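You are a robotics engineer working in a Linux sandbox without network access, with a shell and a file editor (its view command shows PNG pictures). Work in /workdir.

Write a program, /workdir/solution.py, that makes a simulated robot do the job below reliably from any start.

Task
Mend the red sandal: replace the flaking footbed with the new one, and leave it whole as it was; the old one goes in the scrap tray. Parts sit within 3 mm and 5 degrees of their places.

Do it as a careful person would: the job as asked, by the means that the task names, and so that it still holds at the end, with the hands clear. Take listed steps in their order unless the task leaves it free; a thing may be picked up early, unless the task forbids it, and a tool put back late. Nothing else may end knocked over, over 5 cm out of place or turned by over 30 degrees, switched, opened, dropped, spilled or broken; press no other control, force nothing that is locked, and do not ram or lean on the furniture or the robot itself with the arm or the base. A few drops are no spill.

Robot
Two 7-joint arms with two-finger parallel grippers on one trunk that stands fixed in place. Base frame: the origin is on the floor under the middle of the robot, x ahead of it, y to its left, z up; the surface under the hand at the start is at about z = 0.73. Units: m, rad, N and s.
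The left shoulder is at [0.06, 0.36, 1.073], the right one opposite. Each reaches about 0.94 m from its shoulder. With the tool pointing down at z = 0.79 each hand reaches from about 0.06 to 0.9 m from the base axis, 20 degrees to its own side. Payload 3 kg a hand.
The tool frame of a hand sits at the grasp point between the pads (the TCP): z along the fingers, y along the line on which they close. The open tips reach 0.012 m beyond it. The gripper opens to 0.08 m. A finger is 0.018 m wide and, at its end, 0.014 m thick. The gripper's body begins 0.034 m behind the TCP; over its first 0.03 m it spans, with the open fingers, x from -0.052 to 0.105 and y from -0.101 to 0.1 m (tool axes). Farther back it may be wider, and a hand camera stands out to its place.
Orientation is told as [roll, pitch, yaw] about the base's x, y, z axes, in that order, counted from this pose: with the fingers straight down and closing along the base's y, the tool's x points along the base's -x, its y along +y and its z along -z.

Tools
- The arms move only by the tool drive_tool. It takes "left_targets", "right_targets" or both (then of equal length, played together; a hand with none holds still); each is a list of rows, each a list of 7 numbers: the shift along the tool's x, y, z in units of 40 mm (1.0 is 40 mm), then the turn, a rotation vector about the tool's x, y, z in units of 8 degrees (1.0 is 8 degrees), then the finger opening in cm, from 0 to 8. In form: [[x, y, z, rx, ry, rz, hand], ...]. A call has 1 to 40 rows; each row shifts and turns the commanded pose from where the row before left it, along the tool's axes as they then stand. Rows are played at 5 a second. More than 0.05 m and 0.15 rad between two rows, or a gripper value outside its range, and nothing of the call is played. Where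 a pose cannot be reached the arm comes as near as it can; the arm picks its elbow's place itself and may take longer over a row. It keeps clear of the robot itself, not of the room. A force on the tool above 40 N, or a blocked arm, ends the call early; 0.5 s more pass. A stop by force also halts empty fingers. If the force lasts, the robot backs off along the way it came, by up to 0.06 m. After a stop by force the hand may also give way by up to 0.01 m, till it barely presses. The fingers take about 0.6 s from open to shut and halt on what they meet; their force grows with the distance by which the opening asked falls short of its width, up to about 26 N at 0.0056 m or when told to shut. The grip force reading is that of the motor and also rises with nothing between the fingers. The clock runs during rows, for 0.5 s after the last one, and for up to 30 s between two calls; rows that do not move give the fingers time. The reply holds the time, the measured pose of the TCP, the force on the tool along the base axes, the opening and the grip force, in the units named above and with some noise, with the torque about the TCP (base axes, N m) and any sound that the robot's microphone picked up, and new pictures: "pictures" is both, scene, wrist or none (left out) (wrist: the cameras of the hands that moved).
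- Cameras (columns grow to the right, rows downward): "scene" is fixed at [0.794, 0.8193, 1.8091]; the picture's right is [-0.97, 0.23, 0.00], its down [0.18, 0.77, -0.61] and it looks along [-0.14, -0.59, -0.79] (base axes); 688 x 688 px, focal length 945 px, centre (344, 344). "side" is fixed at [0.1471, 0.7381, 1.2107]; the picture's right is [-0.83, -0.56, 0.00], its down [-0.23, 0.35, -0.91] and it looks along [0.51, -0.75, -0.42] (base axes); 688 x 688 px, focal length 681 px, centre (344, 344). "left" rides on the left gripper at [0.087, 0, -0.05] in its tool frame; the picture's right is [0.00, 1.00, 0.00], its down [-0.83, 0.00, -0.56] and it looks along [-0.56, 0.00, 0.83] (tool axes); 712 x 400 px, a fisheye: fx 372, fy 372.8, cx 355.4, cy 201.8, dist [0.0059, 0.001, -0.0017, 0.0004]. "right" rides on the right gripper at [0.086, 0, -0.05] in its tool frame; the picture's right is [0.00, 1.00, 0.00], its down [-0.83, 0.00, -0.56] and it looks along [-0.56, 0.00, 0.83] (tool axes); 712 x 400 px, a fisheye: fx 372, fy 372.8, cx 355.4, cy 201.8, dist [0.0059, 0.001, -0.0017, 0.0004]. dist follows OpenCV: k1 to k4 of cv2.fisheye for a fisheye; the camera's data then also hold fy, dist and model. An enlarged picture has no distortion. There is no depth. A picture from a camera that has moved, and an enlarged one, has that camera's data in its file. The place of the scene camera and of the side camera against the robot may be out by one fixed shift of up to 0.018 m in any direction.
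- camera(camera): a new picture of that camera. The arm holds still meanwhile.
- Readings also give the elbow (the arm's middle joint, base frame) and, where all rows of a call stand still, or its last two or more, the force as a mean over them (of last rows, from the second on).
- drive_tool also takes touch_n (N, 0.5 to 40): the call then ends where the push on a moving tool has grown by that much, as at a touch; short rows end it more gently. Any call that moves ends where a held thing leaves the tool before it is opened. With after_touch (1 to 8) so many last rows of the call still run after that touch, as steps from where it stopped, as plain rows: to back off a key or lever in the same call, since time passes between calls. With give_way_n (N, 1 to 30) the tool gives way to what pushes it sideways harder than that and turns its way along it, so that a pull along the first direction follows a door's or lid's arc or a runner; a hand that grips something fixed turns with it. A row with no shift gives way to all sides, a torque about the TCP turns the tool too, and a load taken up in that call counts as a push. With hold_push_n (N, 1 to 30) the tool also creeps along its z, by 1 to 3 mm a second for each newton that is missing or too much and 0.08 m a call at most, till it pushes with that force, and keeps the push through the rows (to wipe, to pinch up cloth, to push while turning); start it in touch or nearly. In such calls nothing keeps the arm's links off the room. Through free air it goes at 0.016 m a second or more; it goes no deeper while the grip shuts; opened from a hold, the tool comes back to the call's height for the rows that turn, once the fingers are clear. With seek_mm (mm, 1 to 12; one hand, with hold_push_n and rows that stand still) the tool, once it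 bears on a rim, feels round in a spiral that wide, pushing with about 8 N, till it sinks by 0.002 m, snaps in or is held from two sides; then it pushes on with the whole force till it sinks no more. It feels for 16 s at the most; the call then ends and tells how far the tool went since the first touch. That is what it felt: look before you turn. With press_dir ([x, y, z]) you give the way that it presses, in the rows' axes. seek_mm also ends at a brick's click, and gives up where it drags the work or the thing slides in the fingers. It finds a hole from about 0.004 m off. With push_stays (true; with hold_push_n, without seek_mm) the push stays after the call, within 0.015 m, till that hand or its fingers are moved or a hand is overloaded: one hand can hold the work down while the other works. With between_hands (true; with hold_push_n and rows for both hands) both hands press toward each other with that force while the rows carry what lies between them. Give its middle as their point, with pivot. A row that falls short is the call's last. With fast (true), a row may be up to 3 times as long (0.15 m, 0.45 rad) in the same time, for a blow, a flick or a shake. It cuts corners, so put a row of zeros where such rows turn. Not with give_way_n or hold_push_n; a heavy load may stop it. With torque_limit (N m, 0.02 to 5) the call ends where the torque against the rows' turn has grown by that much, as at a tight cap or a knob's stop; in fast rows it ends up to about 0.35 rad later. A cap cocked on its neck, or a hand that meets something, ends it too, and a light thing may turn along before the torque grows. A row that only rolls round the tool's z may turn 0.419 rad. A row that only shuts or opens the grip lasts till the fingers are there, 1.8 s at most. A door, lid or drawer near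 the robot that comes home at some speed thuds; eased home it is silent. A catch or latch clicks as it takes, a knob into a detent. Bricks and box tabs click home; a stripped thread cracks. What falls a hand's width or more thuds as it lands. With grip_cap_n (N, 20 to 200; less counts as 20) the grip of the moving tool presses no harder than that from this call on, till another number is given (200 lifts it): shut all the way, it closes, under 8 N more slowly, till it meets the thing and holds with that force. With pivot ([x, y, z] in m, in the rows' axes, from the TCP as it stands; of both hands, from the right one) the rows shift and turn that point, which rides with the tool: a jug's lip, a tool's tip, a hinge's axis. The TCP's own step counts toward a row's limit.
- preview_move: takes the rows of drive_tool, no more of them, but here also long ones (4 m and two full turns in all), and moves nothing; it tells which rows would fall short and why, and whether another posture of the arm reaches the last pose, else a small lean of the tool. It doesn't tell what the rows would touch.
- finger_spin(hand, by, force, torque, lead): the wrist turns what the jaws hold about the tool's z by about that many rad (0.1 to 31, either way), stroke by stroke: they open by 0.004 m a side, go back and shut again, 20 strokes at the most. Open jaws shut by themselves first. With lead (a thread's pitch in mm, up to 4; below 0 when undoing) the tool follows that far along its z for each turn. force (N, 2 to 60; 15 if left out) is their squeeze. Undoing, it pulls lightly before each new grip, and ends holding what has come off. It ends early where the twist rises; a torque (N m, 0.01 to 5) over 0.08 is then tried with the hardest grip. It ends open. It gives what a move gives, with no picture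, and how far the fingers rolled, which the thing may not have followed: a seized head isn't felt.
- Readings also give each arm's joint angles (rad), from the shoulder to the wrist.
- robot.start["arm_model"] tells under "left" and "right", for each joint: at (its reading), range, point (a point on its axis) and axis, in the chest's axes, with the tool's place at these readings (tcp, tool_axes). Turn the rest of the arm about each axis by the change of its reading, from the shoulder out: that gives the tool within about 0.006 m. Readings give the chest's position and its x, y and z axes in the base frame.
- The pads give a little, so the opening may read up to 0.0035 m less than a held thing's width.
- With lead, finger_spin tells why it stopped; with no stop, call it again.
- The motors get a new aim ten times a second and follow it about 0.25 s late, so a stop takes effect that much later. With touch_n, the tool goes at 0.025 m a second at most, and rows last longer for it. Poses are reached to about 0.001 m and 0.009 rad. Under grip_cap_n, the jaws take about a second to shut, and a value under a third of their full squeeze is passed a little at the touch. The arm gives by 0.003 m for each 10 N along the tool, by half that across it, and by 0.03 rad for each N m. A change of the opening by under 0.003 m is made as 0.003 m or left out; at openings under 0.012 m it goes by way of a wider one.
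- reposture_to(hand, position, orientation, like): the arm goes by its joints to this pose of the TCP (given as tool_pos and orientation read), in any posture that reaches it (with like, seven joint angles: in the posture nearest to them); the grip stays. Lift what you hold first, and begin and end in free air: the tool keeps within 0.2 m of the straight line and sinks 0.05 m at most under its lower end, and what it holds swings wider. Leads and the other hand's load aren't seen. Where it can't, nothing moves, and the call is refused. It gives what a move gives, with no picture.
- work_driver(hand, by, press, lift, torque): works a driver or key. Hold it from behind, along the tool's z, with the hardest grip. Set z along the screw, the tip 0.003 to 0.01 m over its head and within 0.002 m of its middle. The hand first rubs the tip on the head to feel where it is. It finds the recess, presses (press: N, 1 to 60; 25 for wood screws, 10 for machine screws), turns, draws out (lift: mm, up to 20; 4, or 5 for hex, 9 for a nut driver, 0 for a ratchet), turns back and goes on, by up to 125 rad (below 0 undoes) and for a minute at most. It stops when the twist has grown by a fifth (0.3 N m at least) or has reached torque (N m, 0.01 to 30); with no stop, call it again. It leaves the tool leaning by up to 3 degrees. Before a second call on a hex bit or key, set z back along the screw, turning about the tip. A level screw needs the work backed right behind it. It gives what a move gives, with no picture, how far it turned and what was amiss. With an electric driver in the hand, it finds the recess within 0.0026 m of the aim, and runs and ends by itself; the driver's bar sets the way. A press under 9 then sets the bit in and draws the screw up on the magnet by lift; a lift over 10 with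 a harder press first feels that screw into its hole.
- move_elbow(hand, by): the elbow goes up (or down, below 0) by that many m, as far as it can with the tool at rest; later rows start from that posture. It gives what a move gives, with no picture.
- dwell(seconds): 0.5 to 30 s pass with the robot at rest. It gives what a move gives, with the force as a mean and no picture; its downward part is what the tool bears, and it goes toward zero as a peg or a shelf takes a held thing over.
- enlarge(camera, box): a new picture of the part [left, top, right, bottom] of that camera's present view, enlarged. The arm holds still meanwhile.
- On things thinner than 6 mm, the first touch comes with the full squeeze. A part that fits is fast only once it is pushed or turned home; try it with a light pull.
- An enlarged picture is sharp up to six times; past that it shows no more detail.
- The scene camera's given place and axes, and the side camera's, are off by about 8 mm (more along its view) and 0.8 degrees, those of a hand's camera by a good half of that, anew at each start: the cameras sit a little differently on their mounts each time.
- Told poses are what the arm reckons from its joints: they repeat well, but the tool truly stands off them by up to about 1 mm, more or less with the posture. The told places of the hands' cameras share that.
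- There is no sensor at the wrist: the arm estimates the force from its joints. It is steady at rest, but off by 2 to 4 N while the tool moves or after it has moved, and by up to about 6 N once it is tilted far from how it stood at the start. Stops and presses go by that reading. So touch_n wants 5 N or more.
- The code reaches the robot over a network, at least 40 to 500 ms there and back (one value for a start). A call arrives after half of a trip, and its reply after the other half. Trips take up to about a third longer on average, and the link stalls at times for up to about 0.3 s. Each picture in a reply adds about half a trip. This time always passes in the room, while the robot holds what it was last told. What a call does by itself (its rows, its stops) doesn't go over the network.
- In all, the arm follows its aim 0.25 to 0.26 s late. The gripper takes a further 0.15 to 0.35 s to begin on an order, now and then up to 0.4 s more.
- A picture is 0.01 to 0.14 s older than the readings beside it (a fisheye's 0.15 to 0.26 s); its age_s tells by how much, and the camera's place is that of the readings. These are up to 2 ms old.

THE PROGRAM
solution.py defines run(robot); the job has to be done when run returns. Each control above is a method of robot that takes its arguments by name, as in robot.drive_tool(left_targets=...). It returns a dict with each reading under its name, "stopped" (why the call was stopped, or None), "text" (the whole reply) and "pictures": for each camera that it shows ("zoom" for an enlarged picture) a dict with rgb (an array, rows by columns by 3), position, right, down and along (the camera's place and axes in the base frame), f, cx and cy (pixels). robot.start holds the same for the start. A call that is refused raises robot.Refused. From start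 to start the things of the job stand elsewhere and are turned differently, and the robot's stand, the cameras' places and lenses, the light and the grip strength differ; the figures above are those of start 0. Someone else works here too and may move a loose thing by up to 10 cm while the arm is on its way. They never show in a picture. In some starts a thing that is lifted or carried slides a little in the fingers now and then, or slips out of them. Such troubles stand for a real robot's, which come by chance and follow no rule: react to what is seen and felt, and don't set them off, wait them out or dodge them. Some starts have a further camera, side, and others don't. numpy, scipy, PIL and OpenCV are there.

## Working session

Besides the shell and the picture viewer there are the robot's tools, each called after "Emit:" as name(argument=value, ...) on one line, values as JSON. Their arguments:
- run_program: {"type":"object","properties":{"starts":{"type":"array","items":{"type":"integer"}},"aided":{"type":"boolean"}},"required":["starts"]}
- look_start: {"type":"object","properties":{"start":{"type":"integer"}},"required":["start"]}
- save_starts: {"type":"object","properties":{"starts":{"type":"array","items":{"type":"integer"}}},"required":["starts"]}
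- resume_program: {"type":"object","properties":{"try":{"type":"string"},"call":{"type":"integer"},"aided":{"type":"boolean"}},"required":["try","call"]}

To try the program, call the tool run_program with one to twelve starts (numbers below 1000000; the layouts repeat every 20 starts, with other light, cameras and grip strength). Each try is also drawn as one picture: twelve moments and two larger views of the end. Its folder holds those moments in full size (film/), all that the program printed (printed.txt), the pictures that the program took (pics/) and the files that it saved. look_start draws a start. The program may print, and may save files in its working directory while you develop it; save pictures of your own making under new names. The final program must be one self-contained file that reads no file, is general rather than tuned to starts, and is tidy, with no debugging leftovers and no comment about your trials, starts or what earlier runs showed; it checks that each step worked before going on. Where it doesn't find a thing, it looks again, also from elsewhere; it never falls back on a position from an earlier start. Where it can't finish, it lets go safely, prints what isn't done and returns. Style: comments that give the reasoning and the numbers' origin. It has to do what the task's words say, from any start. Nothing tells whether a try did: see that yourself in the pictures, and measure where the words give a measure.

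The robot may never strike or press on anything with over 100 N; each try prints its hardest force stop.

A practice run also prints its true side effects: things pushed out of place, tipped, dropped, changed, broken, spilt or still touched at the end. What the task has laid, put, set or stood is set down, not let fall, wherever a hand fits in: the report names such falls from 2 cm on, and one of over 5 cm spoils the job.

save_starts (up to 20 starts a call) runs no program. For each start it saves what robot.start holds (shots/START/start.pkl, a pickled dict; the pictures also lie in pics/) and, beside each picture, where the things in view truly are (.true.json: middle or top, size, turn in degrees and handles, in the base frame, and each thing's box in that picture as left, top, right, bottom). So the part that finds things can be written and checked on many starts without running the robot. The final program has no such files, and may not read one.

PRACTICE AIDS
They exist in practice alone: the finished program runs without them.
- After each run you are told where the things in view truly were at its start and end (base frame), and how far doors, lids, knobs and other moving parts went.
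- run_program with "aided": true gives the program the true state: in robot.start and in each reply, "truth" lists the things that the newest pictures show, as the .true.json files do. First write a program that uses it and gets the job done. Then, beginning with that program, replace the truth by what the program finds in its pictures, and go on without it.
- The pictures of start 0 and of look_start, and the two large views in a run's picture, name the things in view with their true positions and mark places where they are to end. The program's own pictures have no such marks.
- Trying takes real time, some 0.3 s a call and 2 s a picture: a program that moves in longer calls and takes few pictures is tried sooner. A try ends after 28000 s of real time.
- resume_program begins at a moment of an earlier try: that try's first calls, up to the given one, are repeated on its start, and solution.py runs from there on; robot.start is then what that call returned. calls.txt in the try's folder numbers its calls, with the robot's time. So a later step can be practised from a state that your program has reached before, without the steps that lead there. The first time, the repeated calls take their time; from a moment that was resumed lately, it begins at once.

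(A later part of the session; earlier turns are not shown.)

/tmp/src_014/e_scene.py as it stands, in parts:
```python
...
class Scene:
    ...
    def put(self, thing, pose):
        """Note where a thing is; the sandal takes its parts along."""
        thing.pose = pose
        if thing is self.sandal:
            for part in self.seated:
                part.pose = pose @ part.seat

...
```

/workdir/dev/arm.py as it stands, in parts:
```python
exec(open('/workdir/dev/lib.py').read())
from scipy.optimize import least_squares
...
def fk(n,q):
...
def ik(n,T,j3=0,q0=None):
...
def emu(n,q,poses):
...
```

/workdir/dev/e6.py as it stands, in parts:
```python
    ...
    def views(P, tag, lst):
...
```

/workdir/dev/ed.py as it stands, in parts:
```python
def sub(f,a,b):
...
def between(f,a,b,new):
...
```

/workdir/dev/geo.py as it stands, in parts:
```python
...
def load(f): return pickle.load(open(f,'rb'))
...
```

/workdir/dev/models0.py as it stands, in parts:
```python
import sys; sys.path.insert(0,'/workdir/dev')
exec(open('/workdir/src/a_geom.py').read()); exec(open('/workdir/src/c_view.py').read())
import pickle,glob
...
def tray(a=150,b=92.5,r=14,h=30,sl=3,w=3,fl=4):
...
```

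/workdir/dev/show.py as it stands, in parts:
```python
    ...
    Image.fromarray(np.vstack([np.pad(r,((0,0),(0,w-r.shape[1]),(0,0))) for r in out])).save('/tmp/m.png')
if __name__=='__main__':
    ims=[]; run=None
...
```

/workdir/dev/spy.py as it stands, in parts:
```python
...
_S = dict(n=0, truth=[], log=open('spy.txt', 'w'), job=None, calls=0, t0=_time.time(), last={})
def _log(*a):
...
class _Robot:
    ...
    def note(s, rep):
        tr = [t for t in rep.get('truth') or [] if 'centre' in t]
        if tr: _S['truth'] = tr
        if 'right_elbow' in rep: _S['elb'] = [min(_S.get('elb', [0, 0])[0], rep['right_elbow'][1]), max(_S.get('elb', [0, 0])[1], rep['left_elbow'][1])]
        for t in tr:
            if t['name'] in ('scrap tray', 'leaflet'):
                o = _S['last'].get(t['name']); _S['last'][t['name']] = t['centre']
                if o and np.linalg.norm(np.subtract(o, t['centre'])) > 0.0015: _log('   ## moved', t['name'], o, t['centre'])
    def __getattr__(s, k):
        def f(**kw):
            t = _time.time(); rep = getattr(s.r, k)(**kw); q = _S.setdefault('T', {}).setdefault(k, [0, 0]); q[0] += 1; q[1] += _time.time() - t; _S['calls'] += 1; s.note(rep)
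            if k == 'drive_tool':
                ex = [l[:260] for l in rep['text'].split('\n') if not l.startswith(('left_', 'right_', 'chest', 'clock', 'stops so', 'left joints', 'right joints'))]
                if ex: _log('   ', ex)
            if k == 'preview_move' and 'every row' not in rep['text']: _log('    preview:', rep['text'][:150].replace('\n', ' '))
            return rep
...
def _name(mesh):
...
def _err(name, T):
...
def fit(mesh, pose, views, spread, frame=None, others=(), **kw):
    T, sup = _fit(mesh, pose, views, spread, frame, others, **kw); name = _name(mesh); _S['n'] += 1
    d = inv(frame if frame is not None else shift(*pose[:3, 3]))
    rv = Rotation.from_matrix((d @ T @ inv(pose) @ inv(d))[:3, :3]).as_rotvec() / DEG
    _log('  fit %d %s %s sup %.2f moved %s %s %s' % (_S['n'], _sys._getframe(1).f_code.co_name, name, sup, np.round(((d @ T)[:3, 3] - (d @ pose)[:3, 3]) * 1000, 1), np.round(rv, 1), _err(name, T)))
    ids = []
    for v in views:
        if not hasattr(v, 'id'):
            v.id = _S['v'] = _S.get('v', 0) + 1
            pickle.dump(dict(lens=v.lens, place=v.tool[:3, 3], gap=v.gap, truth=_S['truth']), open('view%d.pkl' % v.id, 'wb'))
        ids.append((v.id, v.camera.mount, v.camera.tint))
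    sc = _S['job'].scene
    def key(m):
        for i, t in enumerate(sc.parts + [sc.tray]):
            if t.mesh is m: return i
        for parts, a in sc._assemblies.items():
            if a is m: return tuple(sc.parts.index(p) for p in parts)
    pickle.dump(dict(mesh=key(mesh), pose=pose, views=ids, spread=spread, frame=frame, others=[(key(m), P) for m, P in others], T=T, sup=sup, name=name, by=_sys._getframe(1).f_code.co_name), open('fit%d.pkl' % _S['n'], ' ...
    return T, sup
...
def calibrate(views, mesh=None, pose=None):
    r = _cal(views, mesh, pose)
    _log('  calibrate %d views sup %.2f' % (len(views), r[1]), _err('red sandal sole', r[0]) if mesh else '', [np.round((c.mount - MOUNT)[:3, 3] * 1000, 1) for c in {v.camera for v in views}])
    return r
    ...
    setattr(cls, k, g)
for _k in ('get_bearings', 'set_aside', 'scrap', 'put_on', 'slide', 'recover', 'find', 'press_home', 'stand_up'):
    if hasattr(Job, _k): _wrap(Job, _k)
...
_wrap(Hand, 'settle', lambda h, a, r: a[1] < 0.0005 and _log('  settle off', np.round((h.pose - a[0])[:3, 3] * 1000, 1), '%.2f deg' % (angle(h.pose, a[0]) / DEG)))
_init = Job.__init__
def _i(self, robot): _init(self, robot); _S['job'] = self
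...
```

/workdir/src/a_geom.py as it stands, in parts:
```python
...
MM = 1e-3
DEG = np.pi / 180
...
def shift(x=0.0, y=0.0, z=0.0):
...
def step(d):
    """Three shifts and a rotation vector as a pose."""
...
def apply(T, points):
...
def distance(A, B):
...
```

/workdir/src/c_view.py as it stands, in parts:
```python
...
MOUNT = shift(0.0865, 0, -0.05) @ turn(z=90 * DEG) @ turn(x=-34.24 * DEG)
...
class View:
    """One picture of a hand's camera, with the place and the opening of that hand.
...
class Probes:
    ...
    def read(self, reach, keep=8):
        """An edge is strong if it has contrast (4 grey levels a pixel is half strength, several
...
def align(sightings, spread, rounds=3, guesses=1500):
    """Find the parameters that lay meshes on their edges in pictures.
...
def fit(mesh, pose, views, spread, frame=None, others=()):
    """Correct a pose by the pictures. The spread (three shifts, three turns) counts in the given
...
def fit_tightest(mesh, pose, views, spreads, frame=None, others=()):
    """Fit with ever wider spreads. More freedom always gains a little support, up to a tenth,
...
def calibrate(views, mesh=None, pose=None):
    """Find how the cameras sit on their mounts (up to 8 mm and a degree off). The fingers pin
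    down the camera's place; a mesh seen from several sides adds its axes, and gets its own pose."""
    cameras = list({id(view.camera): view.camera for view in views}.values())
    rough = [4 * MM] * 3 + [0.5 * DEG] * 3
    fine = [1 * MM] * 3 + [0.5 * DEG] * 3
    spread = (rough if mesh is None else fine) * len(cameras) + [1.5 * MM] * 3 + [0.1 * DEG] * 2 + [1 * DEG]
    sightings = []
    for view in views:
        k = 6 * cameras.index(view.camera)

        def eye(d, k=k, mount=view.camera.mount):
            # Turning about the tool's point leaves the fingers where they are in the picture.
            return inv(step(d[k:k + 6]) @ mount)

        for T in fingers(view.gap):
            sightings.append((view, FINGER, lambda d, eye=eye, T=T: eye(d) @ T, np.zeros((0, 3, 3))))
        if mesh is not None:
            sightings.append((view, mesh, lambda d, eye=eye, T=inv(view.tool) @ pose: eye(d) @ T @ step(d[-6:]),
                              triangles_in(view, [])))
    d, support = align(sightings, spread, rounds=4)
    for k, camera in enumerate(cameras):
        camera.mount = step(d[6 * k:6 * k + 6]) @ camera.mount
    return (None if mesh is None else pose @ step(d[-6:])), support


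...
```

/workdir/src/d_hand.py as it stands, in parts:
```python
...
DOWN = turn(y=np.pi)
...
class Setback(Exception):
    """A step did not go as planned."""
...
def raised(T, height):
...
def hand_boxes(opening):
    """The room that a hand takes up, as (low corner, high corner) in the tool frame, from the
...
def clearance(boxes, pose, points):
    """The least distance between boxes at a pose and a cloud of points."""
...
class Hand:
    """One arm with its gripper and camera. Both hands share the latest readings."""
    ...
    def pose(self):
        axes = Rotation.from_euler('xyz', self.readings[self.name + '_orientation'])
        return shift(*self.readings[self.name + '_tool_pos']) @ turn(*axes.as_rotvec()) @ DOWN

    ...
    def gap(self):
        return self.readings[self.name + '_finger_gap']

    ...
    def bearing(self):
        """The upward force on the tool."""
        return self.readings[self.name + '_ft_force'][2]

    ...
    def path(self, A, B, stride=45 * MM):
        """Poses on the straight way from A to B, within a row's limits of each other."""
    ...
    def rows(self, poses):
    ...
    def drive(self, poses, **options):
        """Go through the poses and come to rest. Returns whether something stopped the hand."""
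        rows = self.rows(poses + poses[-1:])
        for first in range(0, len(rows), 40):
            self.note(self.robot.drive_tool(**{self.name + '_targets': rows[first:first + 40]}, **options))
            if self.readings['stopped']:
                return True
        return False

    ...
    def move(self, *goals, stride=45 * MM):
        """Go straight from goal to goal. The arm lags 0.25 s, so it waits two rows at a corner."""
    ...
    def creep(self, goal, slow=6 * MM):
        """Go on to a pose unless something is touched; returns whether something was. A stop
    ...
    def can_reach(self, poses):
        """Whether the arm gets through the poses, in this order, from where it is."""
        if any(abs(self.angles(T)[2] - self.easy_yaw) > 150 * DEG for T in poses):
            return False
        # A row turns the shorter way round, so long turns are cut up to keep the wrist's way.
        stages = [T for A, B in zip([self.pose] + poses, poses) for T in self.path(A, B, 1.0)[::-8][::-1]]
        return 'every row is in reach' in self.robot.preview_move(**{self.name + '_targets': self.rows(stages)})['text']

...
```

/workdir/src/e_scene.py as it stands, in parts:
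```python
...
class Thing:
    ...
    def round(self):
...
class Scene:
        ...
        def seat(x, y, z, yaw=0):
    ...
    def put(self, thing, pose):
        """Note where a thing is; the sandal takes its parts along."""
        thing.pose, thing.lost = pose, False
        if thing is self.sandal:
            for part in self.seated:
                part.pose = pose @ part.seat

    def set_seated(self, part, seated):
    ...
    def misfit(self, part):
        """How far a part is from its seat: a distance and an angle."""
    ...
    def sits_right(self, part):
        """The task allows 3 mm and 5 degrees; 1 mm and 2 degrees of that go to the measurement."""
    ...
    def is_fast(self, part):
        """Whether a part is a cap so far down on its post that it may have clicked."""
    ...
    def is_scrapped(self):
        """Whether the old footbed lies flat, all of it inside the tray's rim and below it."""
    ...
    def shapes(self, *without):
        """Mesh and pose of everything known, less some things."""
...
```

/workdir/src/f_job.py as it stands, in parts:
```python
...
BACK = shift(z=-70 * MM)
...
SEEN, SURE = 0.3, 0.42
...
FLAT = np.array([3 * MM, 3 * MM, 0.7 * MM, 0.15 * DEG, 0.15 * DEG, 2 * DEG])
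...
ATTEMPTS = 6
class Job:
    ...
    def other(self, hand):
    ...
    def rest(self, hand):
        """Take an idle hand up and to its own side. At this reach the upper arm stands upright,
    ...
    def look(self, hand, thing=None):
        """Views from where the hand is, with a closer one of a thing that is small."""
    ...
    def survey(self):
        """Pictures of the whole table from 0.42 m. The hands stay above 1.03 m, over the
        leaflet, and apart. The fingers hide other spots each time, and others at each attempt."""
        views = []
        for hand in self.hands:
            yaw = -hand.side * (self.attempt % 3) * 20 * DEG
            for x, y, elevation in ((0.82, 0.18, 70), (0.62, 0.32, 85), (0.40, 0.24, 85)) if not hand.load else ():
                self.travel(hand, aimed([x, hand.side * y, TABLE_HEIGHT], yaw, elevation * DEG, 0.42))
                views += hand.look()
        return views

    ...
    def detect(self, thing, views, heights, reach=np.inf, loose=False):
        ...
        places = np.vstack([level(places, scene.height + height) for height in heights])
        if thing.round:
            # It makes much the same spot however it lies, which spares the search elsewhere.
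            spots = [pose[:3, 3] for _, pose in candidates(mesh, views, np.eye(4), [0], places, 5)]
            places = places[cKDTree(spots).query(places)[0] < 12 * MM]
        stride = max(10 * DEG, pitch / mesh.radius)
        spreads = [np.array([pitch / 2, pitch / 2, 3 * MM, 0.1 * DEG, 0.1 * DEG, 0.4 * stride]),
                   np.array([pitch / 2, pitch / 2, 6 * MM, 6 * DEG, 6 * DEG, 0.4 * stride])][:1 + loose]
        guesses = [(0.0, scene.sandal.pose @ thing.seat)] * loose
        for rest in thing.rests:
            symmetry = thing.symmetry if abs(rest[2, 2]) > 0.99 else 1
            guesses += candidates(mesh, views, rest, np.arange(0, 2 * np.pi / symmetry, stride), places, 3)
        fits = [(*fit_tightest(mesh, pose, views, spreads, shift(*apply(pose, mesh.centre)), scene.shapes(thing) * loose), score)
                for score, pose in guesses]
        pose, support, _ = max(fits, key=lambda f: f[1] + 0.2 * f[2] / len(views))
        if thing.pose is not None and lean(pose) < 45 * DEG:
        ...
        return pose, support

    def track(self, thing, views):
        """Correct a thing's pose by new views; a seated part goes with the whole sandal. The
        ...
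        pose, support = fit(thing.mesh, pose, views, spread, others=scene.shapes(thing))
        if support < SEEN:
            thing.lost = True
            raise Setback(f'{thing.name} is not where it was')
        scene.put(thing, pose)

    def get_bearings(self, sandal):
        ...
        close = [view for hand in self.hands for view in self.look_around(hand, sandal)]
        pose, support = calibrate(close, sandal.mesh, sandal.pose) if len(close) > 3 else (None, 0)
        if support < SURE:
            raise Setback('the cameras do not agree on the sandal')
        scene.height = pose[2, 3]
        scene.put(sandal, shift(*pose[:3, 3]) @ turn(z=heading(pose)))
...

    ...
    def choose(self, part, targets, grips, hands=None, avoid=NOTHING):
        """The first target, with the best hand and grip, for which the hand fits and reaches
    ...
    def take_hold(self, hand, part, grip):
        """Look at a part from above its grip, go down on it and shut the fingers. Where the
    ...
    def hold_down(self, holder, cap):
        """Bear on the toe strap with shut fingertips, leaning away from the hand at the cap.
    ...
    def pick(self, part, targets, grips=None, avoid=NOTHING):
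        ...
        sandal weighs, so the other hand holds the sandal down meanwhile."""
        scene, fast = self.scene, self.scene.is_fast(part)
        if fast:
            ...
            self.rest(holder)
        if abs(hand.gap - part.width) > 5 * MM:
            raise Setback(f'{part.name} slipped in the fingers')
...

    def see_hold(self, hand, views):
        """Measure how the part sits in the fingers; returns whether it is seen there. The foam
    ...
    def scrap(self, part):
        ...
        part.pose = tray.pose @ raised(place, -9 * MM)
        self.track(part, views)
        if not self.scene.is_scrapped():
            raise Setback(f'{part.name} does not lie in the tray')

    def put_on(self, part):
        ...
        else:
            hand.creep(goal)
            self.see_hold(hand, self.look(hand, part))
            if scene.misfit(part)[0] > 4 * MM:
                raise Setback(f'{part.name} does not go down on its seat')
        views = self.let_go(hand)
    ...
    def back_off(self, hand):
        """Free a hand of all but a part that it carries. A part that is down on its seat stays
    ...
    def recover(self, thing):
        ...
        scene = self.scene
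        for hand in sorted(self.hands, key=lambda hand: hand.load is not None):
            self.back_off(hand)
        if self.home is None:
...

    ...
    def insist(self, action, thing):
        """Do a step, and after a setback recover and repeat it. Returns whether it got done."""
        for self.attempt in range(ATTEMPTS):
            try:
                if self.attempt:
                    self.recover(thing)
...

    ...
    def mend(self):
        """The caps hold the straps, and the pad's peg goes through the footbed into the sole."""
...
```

```bash
cd /workdir; for s in 21 22 23 24 25 27 29 31 32; do echo -n "$s pops $(grep -c 'heard: pop' runs/014_start$s/spy.txt) snaps $(grep -c 'heard: snap' runs/014_start$s/spy.txt); "; done; echo; grep -h "calibrate 6" runs/014_start*/spy.txt | cut -c1-70; cat > /tmp/ed3.py <<'E'
import sys; sys.path.insert(0,'/workdir/dev')
from ed import *
f='f_job.py'
sub('e_scene.py','thing.pose, thing.lost = pose, False\n        if thing is self.sandal','thing.pose = pose\n        if thing is self.sandal')
sub(f,'''        guesses = [(0.0, scene.sandal.pose @ thing.seat)] * loose
''','''        guesses = [(0.0, scene.sandal.pose @ thing.seat)] if loose else []
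''')
sub(f,'''        fits = [(*fit_tightest(mesh, pose, views, spreads, shift(*apply(pose, mesh.centre)), scene.shapes(thing) * loose), score)
                for score, pose in guesses]''','''        others = scene.shapes(thing) if loose else []
        fits = [(*fit_tightest(mesh, pose, views, spreads, shift(*apply(pose, mesh.centre)), others), score)
                for score, pose in guesses if score > -np.inf]''')
sub(f,'''        if support < SEEN:
            thing.lost = True
            raise Setback(f'{thing.name} is not where it was')''','''        thing.lost = support < SEEN
        if thing.lost:
            raise Setback(f'{thing.name} is not where it was')''')
sub(f,'''        pose, support = calibrate(close, sandal.mesh, sandal.pose) if len(close) > 3 else (None, 0)
        if support < SURE:
            raise Setback('the cameras do not agree on the sandal')
''','''        if len(close) < 4:
            raise Setback('the sandal cannot be seen from enough sides')
        pose = calibrate(close, sandal.mesh, sandal.pose)
        if any(fit(sandal.mesh, pose, [view], FLAT / 5)[1] < SEEN for view in close):
            raise Setback('the pictures do not agree on the sandal')
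''')
sub('c_view.py','''    d, support = align(sightings, spread, rounds=4)
''','''    d, _ = align(sightings, spread, rounds=4)
''')
sub('c_view.py','''    return (None if mesh is None else pose @ step(d[-6:])), support
''','''    return None if mesh is None else pose @ step(d[-6:])
''')
between(f,'''        scene, fast = self.scene, self.scene.is_fast(part)''','''        if abs(hand.gap - part.width) > 5 * MM:''','''        scene, fast, hands = self.scene, self.scene.is_fast(part), None
        if fast:
            part.pose = scene.sandal.pose @ part.seat
            grips, hands = part.grips[:1], [self.left if part.seat[1, 3] > 0 else self.right]
        hand, grip, target = self.choose(part, targets, grips or part.grips, hands, avoid)
        self.take_hold(hand, part, grip)
        holder = self.other(hand)
        if fast:
            self.hold_down(holder, part)
        low, hand.sounds = hand.pose, ''
        stopped = hand.drive(hand.path(low, raised(low, 17 * MM), 2 * MM))
        if fast and part in scene.seated and 'pop' not in hand.sounds:
            hand.creep(low)
            raise Setback(f'{part.name} did not pop off')
        if stopped:
            raise Setback(f'{part.name} did not come up')
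        scene.set_seated(part, False)
        if fast:
            holder.move(holder.pose @ BACK)
            self.rest(holder)
''')
sub(f,'''            hand.creep(goal)
            self.see_hold(hand, self.look(hand, part))
            if scene.misfit(part)[0] > 4 * MM:
''','''            hand.creep(goal)
            if distance(hand.pose, goal) > 4 * MM:
''')
sub(f,'''        self.track(part, views)
        if not self.scene.is_scrapped():''','''        self.track(part, views)
        self.track(tray, views)
        if not self.scene.is_scrapped():''')
sub(f,'''        if support < SEEN:
            thing.lost = True
            raise Setback(f'{thing.name} is not to be found')''','''        if support < SEEN:
            raise Setback(f'{thing.name} is not to be found')''')
sub(f,'''        for hand in sorted(self.hands, key=lambda hand: hand.load is not None):
            self.back_off(hand)''','''        for hand in self.hands:
            self.back_off(hand)''')
sub(f,'''        for self.attempt in range(ATTEMPTS):
            try:
                if self.attempt:''','''        for attempt in range(ATTEMPTS):
            self.attempt = attempt
            try:
                if attempt:''')
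E
python3 /tmp/ed3.py; python3 - <<'P'
s=open('/workdir/dev/spy.py').read()
s=s.replace("""_log('  fit %d %s %s sup""","""by = _sys._getframe(1); by = by.f_back if by.f_code.co_name == 'fit_tightest' else by; by = by.f_back if by.f_code.co_name.startswith('<') else by; by = by.f_code.co_name
    _log('  fit %d %s %s sup""").replace("(_S['n'], _sys._getframe(1).f_code.co_name, name","(_S['n'], by, name").replace("by=_sys._getframe(1).f_code.co_name","by=by")
s=s.replace("""_log('  calibrate %d views sup %.2f' % (len(views), r[1]), _err('red sandal sole', r[0]) if mesh""","""_log('  calibrate %d views' % len(views), _err('red sandal sole', r) if mesh""")
s=s.replace("('get_bearings', 'set_aside', 'scrap', 'put_on', 'slide', 'recover', 'find', 'press_home', 'stand_up')","('get_bearings', 'set_aside', 'scrap', 'put_on', 'slide', 'recover', 'find', 'unload', 'stand_up')")
s=s.replace("_init = Job.__init__","""_det = Job.detect
def _d(self, thing, *a, **kw):
    T, sup = _det(self, thing, *a, **kw); _log('  DETECT', thing.name, 'sup %.2f' % sup, np.round(T[:3, 3], 3), _err(_name(thing.mesh), T)); return T, sup
Job.detect = _d
_isc = Job.is_clear
def _c(self, pose, cloud, opening, margin=1.5 * MM):
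    if margin == 0: _log('  clearance %.1f' % (1000 * clearance(hand_boxes(opening), pose, cloud)))
    return _isc(self, pose, cloud, opening, margin)
Job.is_clear = _c
_init = Job.__init__""")
s=s.replace("""            if k == 'preview_move' and""","""            if k == 'reposture_to': _log('    reposture', kw['hand'], rep[kw['hand'] + '_joint angles'][2], rep[kw['hand'] + '_elbow'], rep['stopped'] or '')
            if rep.get('right_elbow', [0, 0])[1] < -0.385 and k == 'drive_tool': _log('    ELBOW', rep['right_elbow'], rep['right_tool_pos'], rep['right_joint angles'][2])
            if k == 'preview_move' and""")
s=s.replace("""if t['name'] in ('scrap tray', 'leaflet'):""","""if t['name'] in ('scrap tray', 'leaflet', 'red sandal sole'):""").replace("> 0.0015: _log","> (0.0015 if t['name'] != 'red sandal sole' else 0.006): _log")
open('/workdir/dev/spy.py','w').write(s)
P
dev/build.sh spy; echo ok
```

```text
21 pops 4 snaps 0; 22 pops 4 snaps 4; 23 pops 4 snaps 4; 24 pops 4 snaps 4; 25 pops 4 snaps 0; 27 pops 4 snaps 4; 29 pops 4 snaps 0; 31 pops 4 snaps 0; 32 pops 4 snaps 0; 
[32 63s]   calibrate 6 views sup 0.60 err [-0.2  0.6  0.8] yaw -103/-1
[32 72s]   calibrate 6 views sup 0.60 err [0.7 0.9 1. ] yaw -121/-121 
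[32 66s]   calibrate 6 views sup 0.54 err [-0.4  0.2  0.5] yaw -90/-90
[32 65s]   calibrate 6 views sup 0.57 err [-0.2  0.7  0.8] yaw -63/-63
[32 59s]   calibrate 6 views sup 0.55 err [-0.2  0.   0.8] yaw -55/-55
[32 59s]   calibrate 6 views sup 0.57 err [ 0.6 -0.4  0.5] yaw -95/-95
[32 54s]   calibrate 6 views sup 0.58 err [-0.2 -0.2  0.6] yaw -127/-1
[32 65s]   calibrate 6 views sup 0.60 err [-0.2  0.6  0.5] yaw -55/-55
[32 68s]   calibrate 6 views sup 0.58 err [ 0.2 -0.1 -0. ] yaw -112/-1
[32 73s]   calibrate 6 views sup 0.57 err [0.5 0.5 0.3] yaw -140/-140 
[32 60s]   calibrate 6 views sup 0.58 err [0.4 0.2 1.1] yaw -124/-124 
ok
```

```bash
cd /workdir; cat > dev/mock.py <<'E'
# control-flow test with a perfect robot and no real pictures after the survey
exec(open('/workdir/dev/arm.py').read())
exec(compile(open('/workdir/src/f_job.py').read(),'f_job','exec'))
class Mock:
    class Refused(Exception): pass
    def __init__(s,k):
        s.start=pickle.load(open(f'/workdir/shots/{k}/start.pkl','rb')); s.rd=dict(s.start); s.n=0; s.elb=[]
        s.q={n:np.array(s.rd[n+'_joint angles']) for n in ('left','right')}; s.T={n:Hand(s,s.rd,n).pose for n in s.q}
        s.pic=pickle.load(open(f'/workdir/runs/010_start{k}/survey.pkl','rb'))[0][1]; s.faults=[]
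    def upd(s,n):
        T=s.T[n]; s.rd[n+'_tool_pos']=T[:3,3].tolist(); s.rd[n+'_orientation']=Rotation.from_matrix((T@DOWN)[:3,:3]).as_euler('xyz').tolist(); s.rd[n+'_joint angles']=s.q[n].tolist()
    def drive_tool(s,**kw):
        s.n+=1; n='left' if 'left_targets' in kw else 'right'; rows=kw[n+'_targets']; assert len(rows)<=40; s.rd['stopped']=None; s.rd['text']=''
        h=getattr(job,n); ps=[]
        for r in rows:
            assert np.linalg.norm(r[:3])*.04<=.05 and np.linalg.norm(r[3:6])*8*DEG<=.15 and 0<=r[6]<=8,r
            s.T[n]=s.T[n]@step(np.r_[np.array(r[:3])*.04,np.array(r[3:6])*8*DEG]); ps.append(s.T[n])
        qs=emu(n,s.q[n],ps[::-3][::-1]); s.q[n]=qs[-1]
        if n=='right': s.elb.append((min(fk(n,q)[2][3][1] for q in qs),np.round(s.T[n][:3,3],2).tolist()))
        if rows[-1][6]>0: s.rd[n+'_finger_gap']=rows[-1][6]/100
        elif s.rd[n+'_finger_gap']>0 and not h.load:
            fr=sys._getframe(2); s.rd[n+'_finger_gap']=fr.f_locals['part'].width if fr.f_code.co_name=='take_hold' else 0
        s.rd['text']='heard: pop snap'; s.rd[n+'_ft_force']=[0,0,s.rd[n+'_ft_force'][2]+4]
        if s.n in s.faults: s.rd['stopped']='fault'; print('   fault at',s.n,sys._getframe(3).f_code.co_name,sys._getframe(4).f_code.co_name); s.rd[n+'_finger_gap']*=s.n%2
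        s.upd(n); return dict(s.rd)
    def preview_move(s,**kw): return dict(text='every row is in reach')
    def reposture_to(s,hand,position,orientation,like): s.q[hand]=ik(hand,s.T[hand],like[2],like); s.upd(hand); return dict(s.rd)
    def camera(s,camera):
        R=(s.T[camera]@MOUNT)[:3,:3]; return dict(pictures={camera:dict(s.pic,right=R[:,0],down=R[:,1],along=R[:,2])})
    def enlarge(s,camera,box): return dict(pictures=dict(zoom=s.camera(camera)['pictures'][camera]))
_fit,_cal,_det,_sv=fit,calibrate,Job.detect,Job.survey
def fit(mesh,pose,views,*a,**k): return _fit(mesh,pose,views,*a,**k) if getattr(views[0],'real',0) else (pose,0.6)
def calibrate(views,mesh=None,pose=None): return _cal(views) if mesh is None else pose
def _d(self,thing,views,heights,reach=np.inf,loose=False):
    if getattr(views[0],'real',0): return _det(self,thing,views,heights,reach,loose)
    if loose and not self.scene.sits_right(thing) and thing.pose[2,3]>0.76:
        return shift(thing.pose[0,3]+0.02,0.16,self.scene.height)@thing.rests[int(thing in self.scene.caps)],0.6
    return thing.pose,0.6
Job.detect=_d
def _s(self):
    _sv(self); vs=[View(c,getattr(self,n).camera,T[:3,3],g) for n,c,T,g in pickle.load(open(f'/workdir/runs/010_start{K}/survey.pkl','rb'))]
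    for v in vs: v.real=1
    return vs
Job.survey=_s
if __name__=='__main__':
    for K in map(int,sys.argv[1].split(',')):
        t=time.time(); r=Mock(K); r.faults=list(map(int,sys.argv[2].split(','))) if sys.argv[2:] else []; job=Job(r); job.mend()
        print(K,r.n,'drives %.0fs'%(time.time()-t),'tray y %.2f'%job.scene.tray.pose[1,3],[(round(e,3),p) for e,p in sorted(r.elb)[:3]])
E
python3 dev/mock.py 0,2,3,5,6,8 & python3 dev/mock.py 1,4,7,9,10,11; wait
```

```text
Done.
0 232 drives 25s tray y -0.20 [(np.float64(-0.366), [0.57, -0.34, 1.01]), (np.float64(-0.36), [0.57, -0.34, 1.01]), (np.float64(-0.36), [0.57, -0.34, 1.01])]
Done.
2 232 drives 23s tray y -0.23 [(np.float64(-0.365), [0.57, -0.34, 1.01]), (np.float64(-0.363), [0.57, -0.34, 1.01]), (np.float64(-0.36), [0.57, -0.34, 1.01])]
Done.
3 233 drives 25s tray y -0.25 [(np.float64(-0.374), [0.57, -0.34, 1.01]), (np.float64(-0.363), [0.57, -0.34, 1.01]), (np.float64(-0.36), [0.57, -0.34, 1.01])]
Done.
5 234 drives 21s tray y -0.32 [(np.float64(-0.361), [0.57, -0.34, 1.01]), (np.float64(-0.36), [0.57, -0.34, 1.01]), (np.float64(-0.36), [0.57, -0.34, 1.01])]
Done.
6 232 drives 25s tray y -0.25 [(np.float64(-0.366), [0.57, -0.34, 1.01]), (np.float64(-0.365), [0.57, -0.34, 1.01]), (np.float64(-0.36), [0.57, -0.34, 1.01])]
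Done.
8 233 drives 27s tray y -0.22 [(np.float64(-0.368), [0.57, -0.34, 1.01]), (np.float64(-0.363), [0.57, -0.34, 1.01]), (np.float64(-0.363), [0.41, -0.24, 1.06])]
Done.
1 232 drives 24s tray y -0.38 [(np.float64(-0.403), [0.57, -0.34, 1.01]), (np.float64(-0.381), [0.62, -0.38, 0.77]), (np.float64(-0.379), [0.62, -0.38, 0.79])]
Done.
4 234 drives 25s tray y -0.36 [(np.float64(-0.369), [0.57, -0.34, 1.01]), (np.float64(-0.366), [0.65, -0.36, 0.75]), (np.float64(-0.366), [0.65, -0.36, 0.75])]
Done.
7 232 drives 26s tray y -0.37 [(np.float64(-0.391), [0.54, -0.38, 0.75]), (np.float64(-0.391), [0.54, -0.38, 0.75]), (np.float64(-0.391), [0.54, -0.38, 0.76])]
Done.
9 231 drives 24s tray y -0.33 [(np.float64(-0.371), [0.59, -0.11, 0.81]), (np.float64(-0.364), [0.57, -0.34, 1.01]), (np.float64(-0.361), [0.57, -0.34, 1.01])]
Done.
10 234 drives 24s tray y -0.22 [(np.float64(-0.372), [0.57, -0.34, 1.01]), (np.float64(-0.367), [0.57, -0.34, 1.01]), (np.float64(-0.364), [0.57, -0.34, 1.01])]
Done.
11 232 drives 24s tray y -0.31 [(np.float64(-0.376), [0.57, -0.34, 1.01]), (np.float64(-0.365), [0.57, -0.34, 1.01]), (np.float64(-0.361), [0.57, -0.34, 1.01])]
```

```bash
cd /workdir; (python3 dev/mock.py 0 3,19,23,45,61,90,121,150,171,200,231,260,301,340,371,400,431 2>&1 | tail -50) > /tmp/a.txt & python3 dev/mock.py 5 17,30,57,80,111,141,163,190,221,251,283,311,333,351,380,411,441,471 2>&1 | tail -50 > /tmp/b.txt; wait; cat /tmp/a.txt /tmp/b.txt | cut -c1-150
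```

```text
   fault at 3 move travel
Setback: the left hand was stopped (fault).
   fault at 19 move take_hold
Setback: the right hand was stopped (fault).
   fault at 23 move travel
Setback: the left hand was stopped (fault).
   fault at 45 move hold_down
Setback: the right hand was stopped (fault).
   fault at 61 move travel
Setback: the left hand was stopped (fault).
   fault at 90 move hold_down
Setback: the right hand was stopped (fault).
   fault at 121 put_down set_aside
   fault at 150 hold_down pick
   fault at 171 set_aside insist
Setback: the toe strap did not come up.
   fault at 200 put_down set_aside
   fault at 231 put_on insist
Setback: the heel pad did not come up.
   fault at 260 put_on insist
   fault at 301 pick put_on
Done.
0 330 drives 32s tray y -0.20 [(np.float64(-0.366), [0.57, -0.34, 1.01]), (np.float64(-0.36), [0.57, -0.34, 1.01]), (np.float64(-0.36), [0.57, -0.34, 
   fault at 17 move take_hold
Setback: the left hand was stopped (fault).
   fault at 30 slide turn_to_work
Setback: the fingers missed the sandal.
   fault at 57 set_aside insist
Setback: the left rear cap did not come up.
   fault at 80 move take_hold
Setback: the left hand was stopped (fault).
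   fault at 111 move travel
Setback: the left hand was stopped (fault).
   fault at 141 move let_go
Setback: the right hand was stopped (fault).
   fault at 163 move hold_down
Setback: the left hand was stopped (fault).
   fault at 190 hold_down pick
   fault at 221 pick set_aside
   fault at 251 move travel
Setback: the right hand was stopped (fault).
   fault at 283 pick put_on
   fault at 311 put_on insist
   fault at 333 move travel
Setback: the left hand was stopped (fault).
   fault at 351 put_on insist
Done.
5 364 drives 29s tray y -0.32 [(np.float64(-0.364), [0.57, -0.34, 1.01]), (np.float64(-0.361), [0.57, -0.34, 1.01]), (np.float64(-0.361), [0.57, -0.34
```

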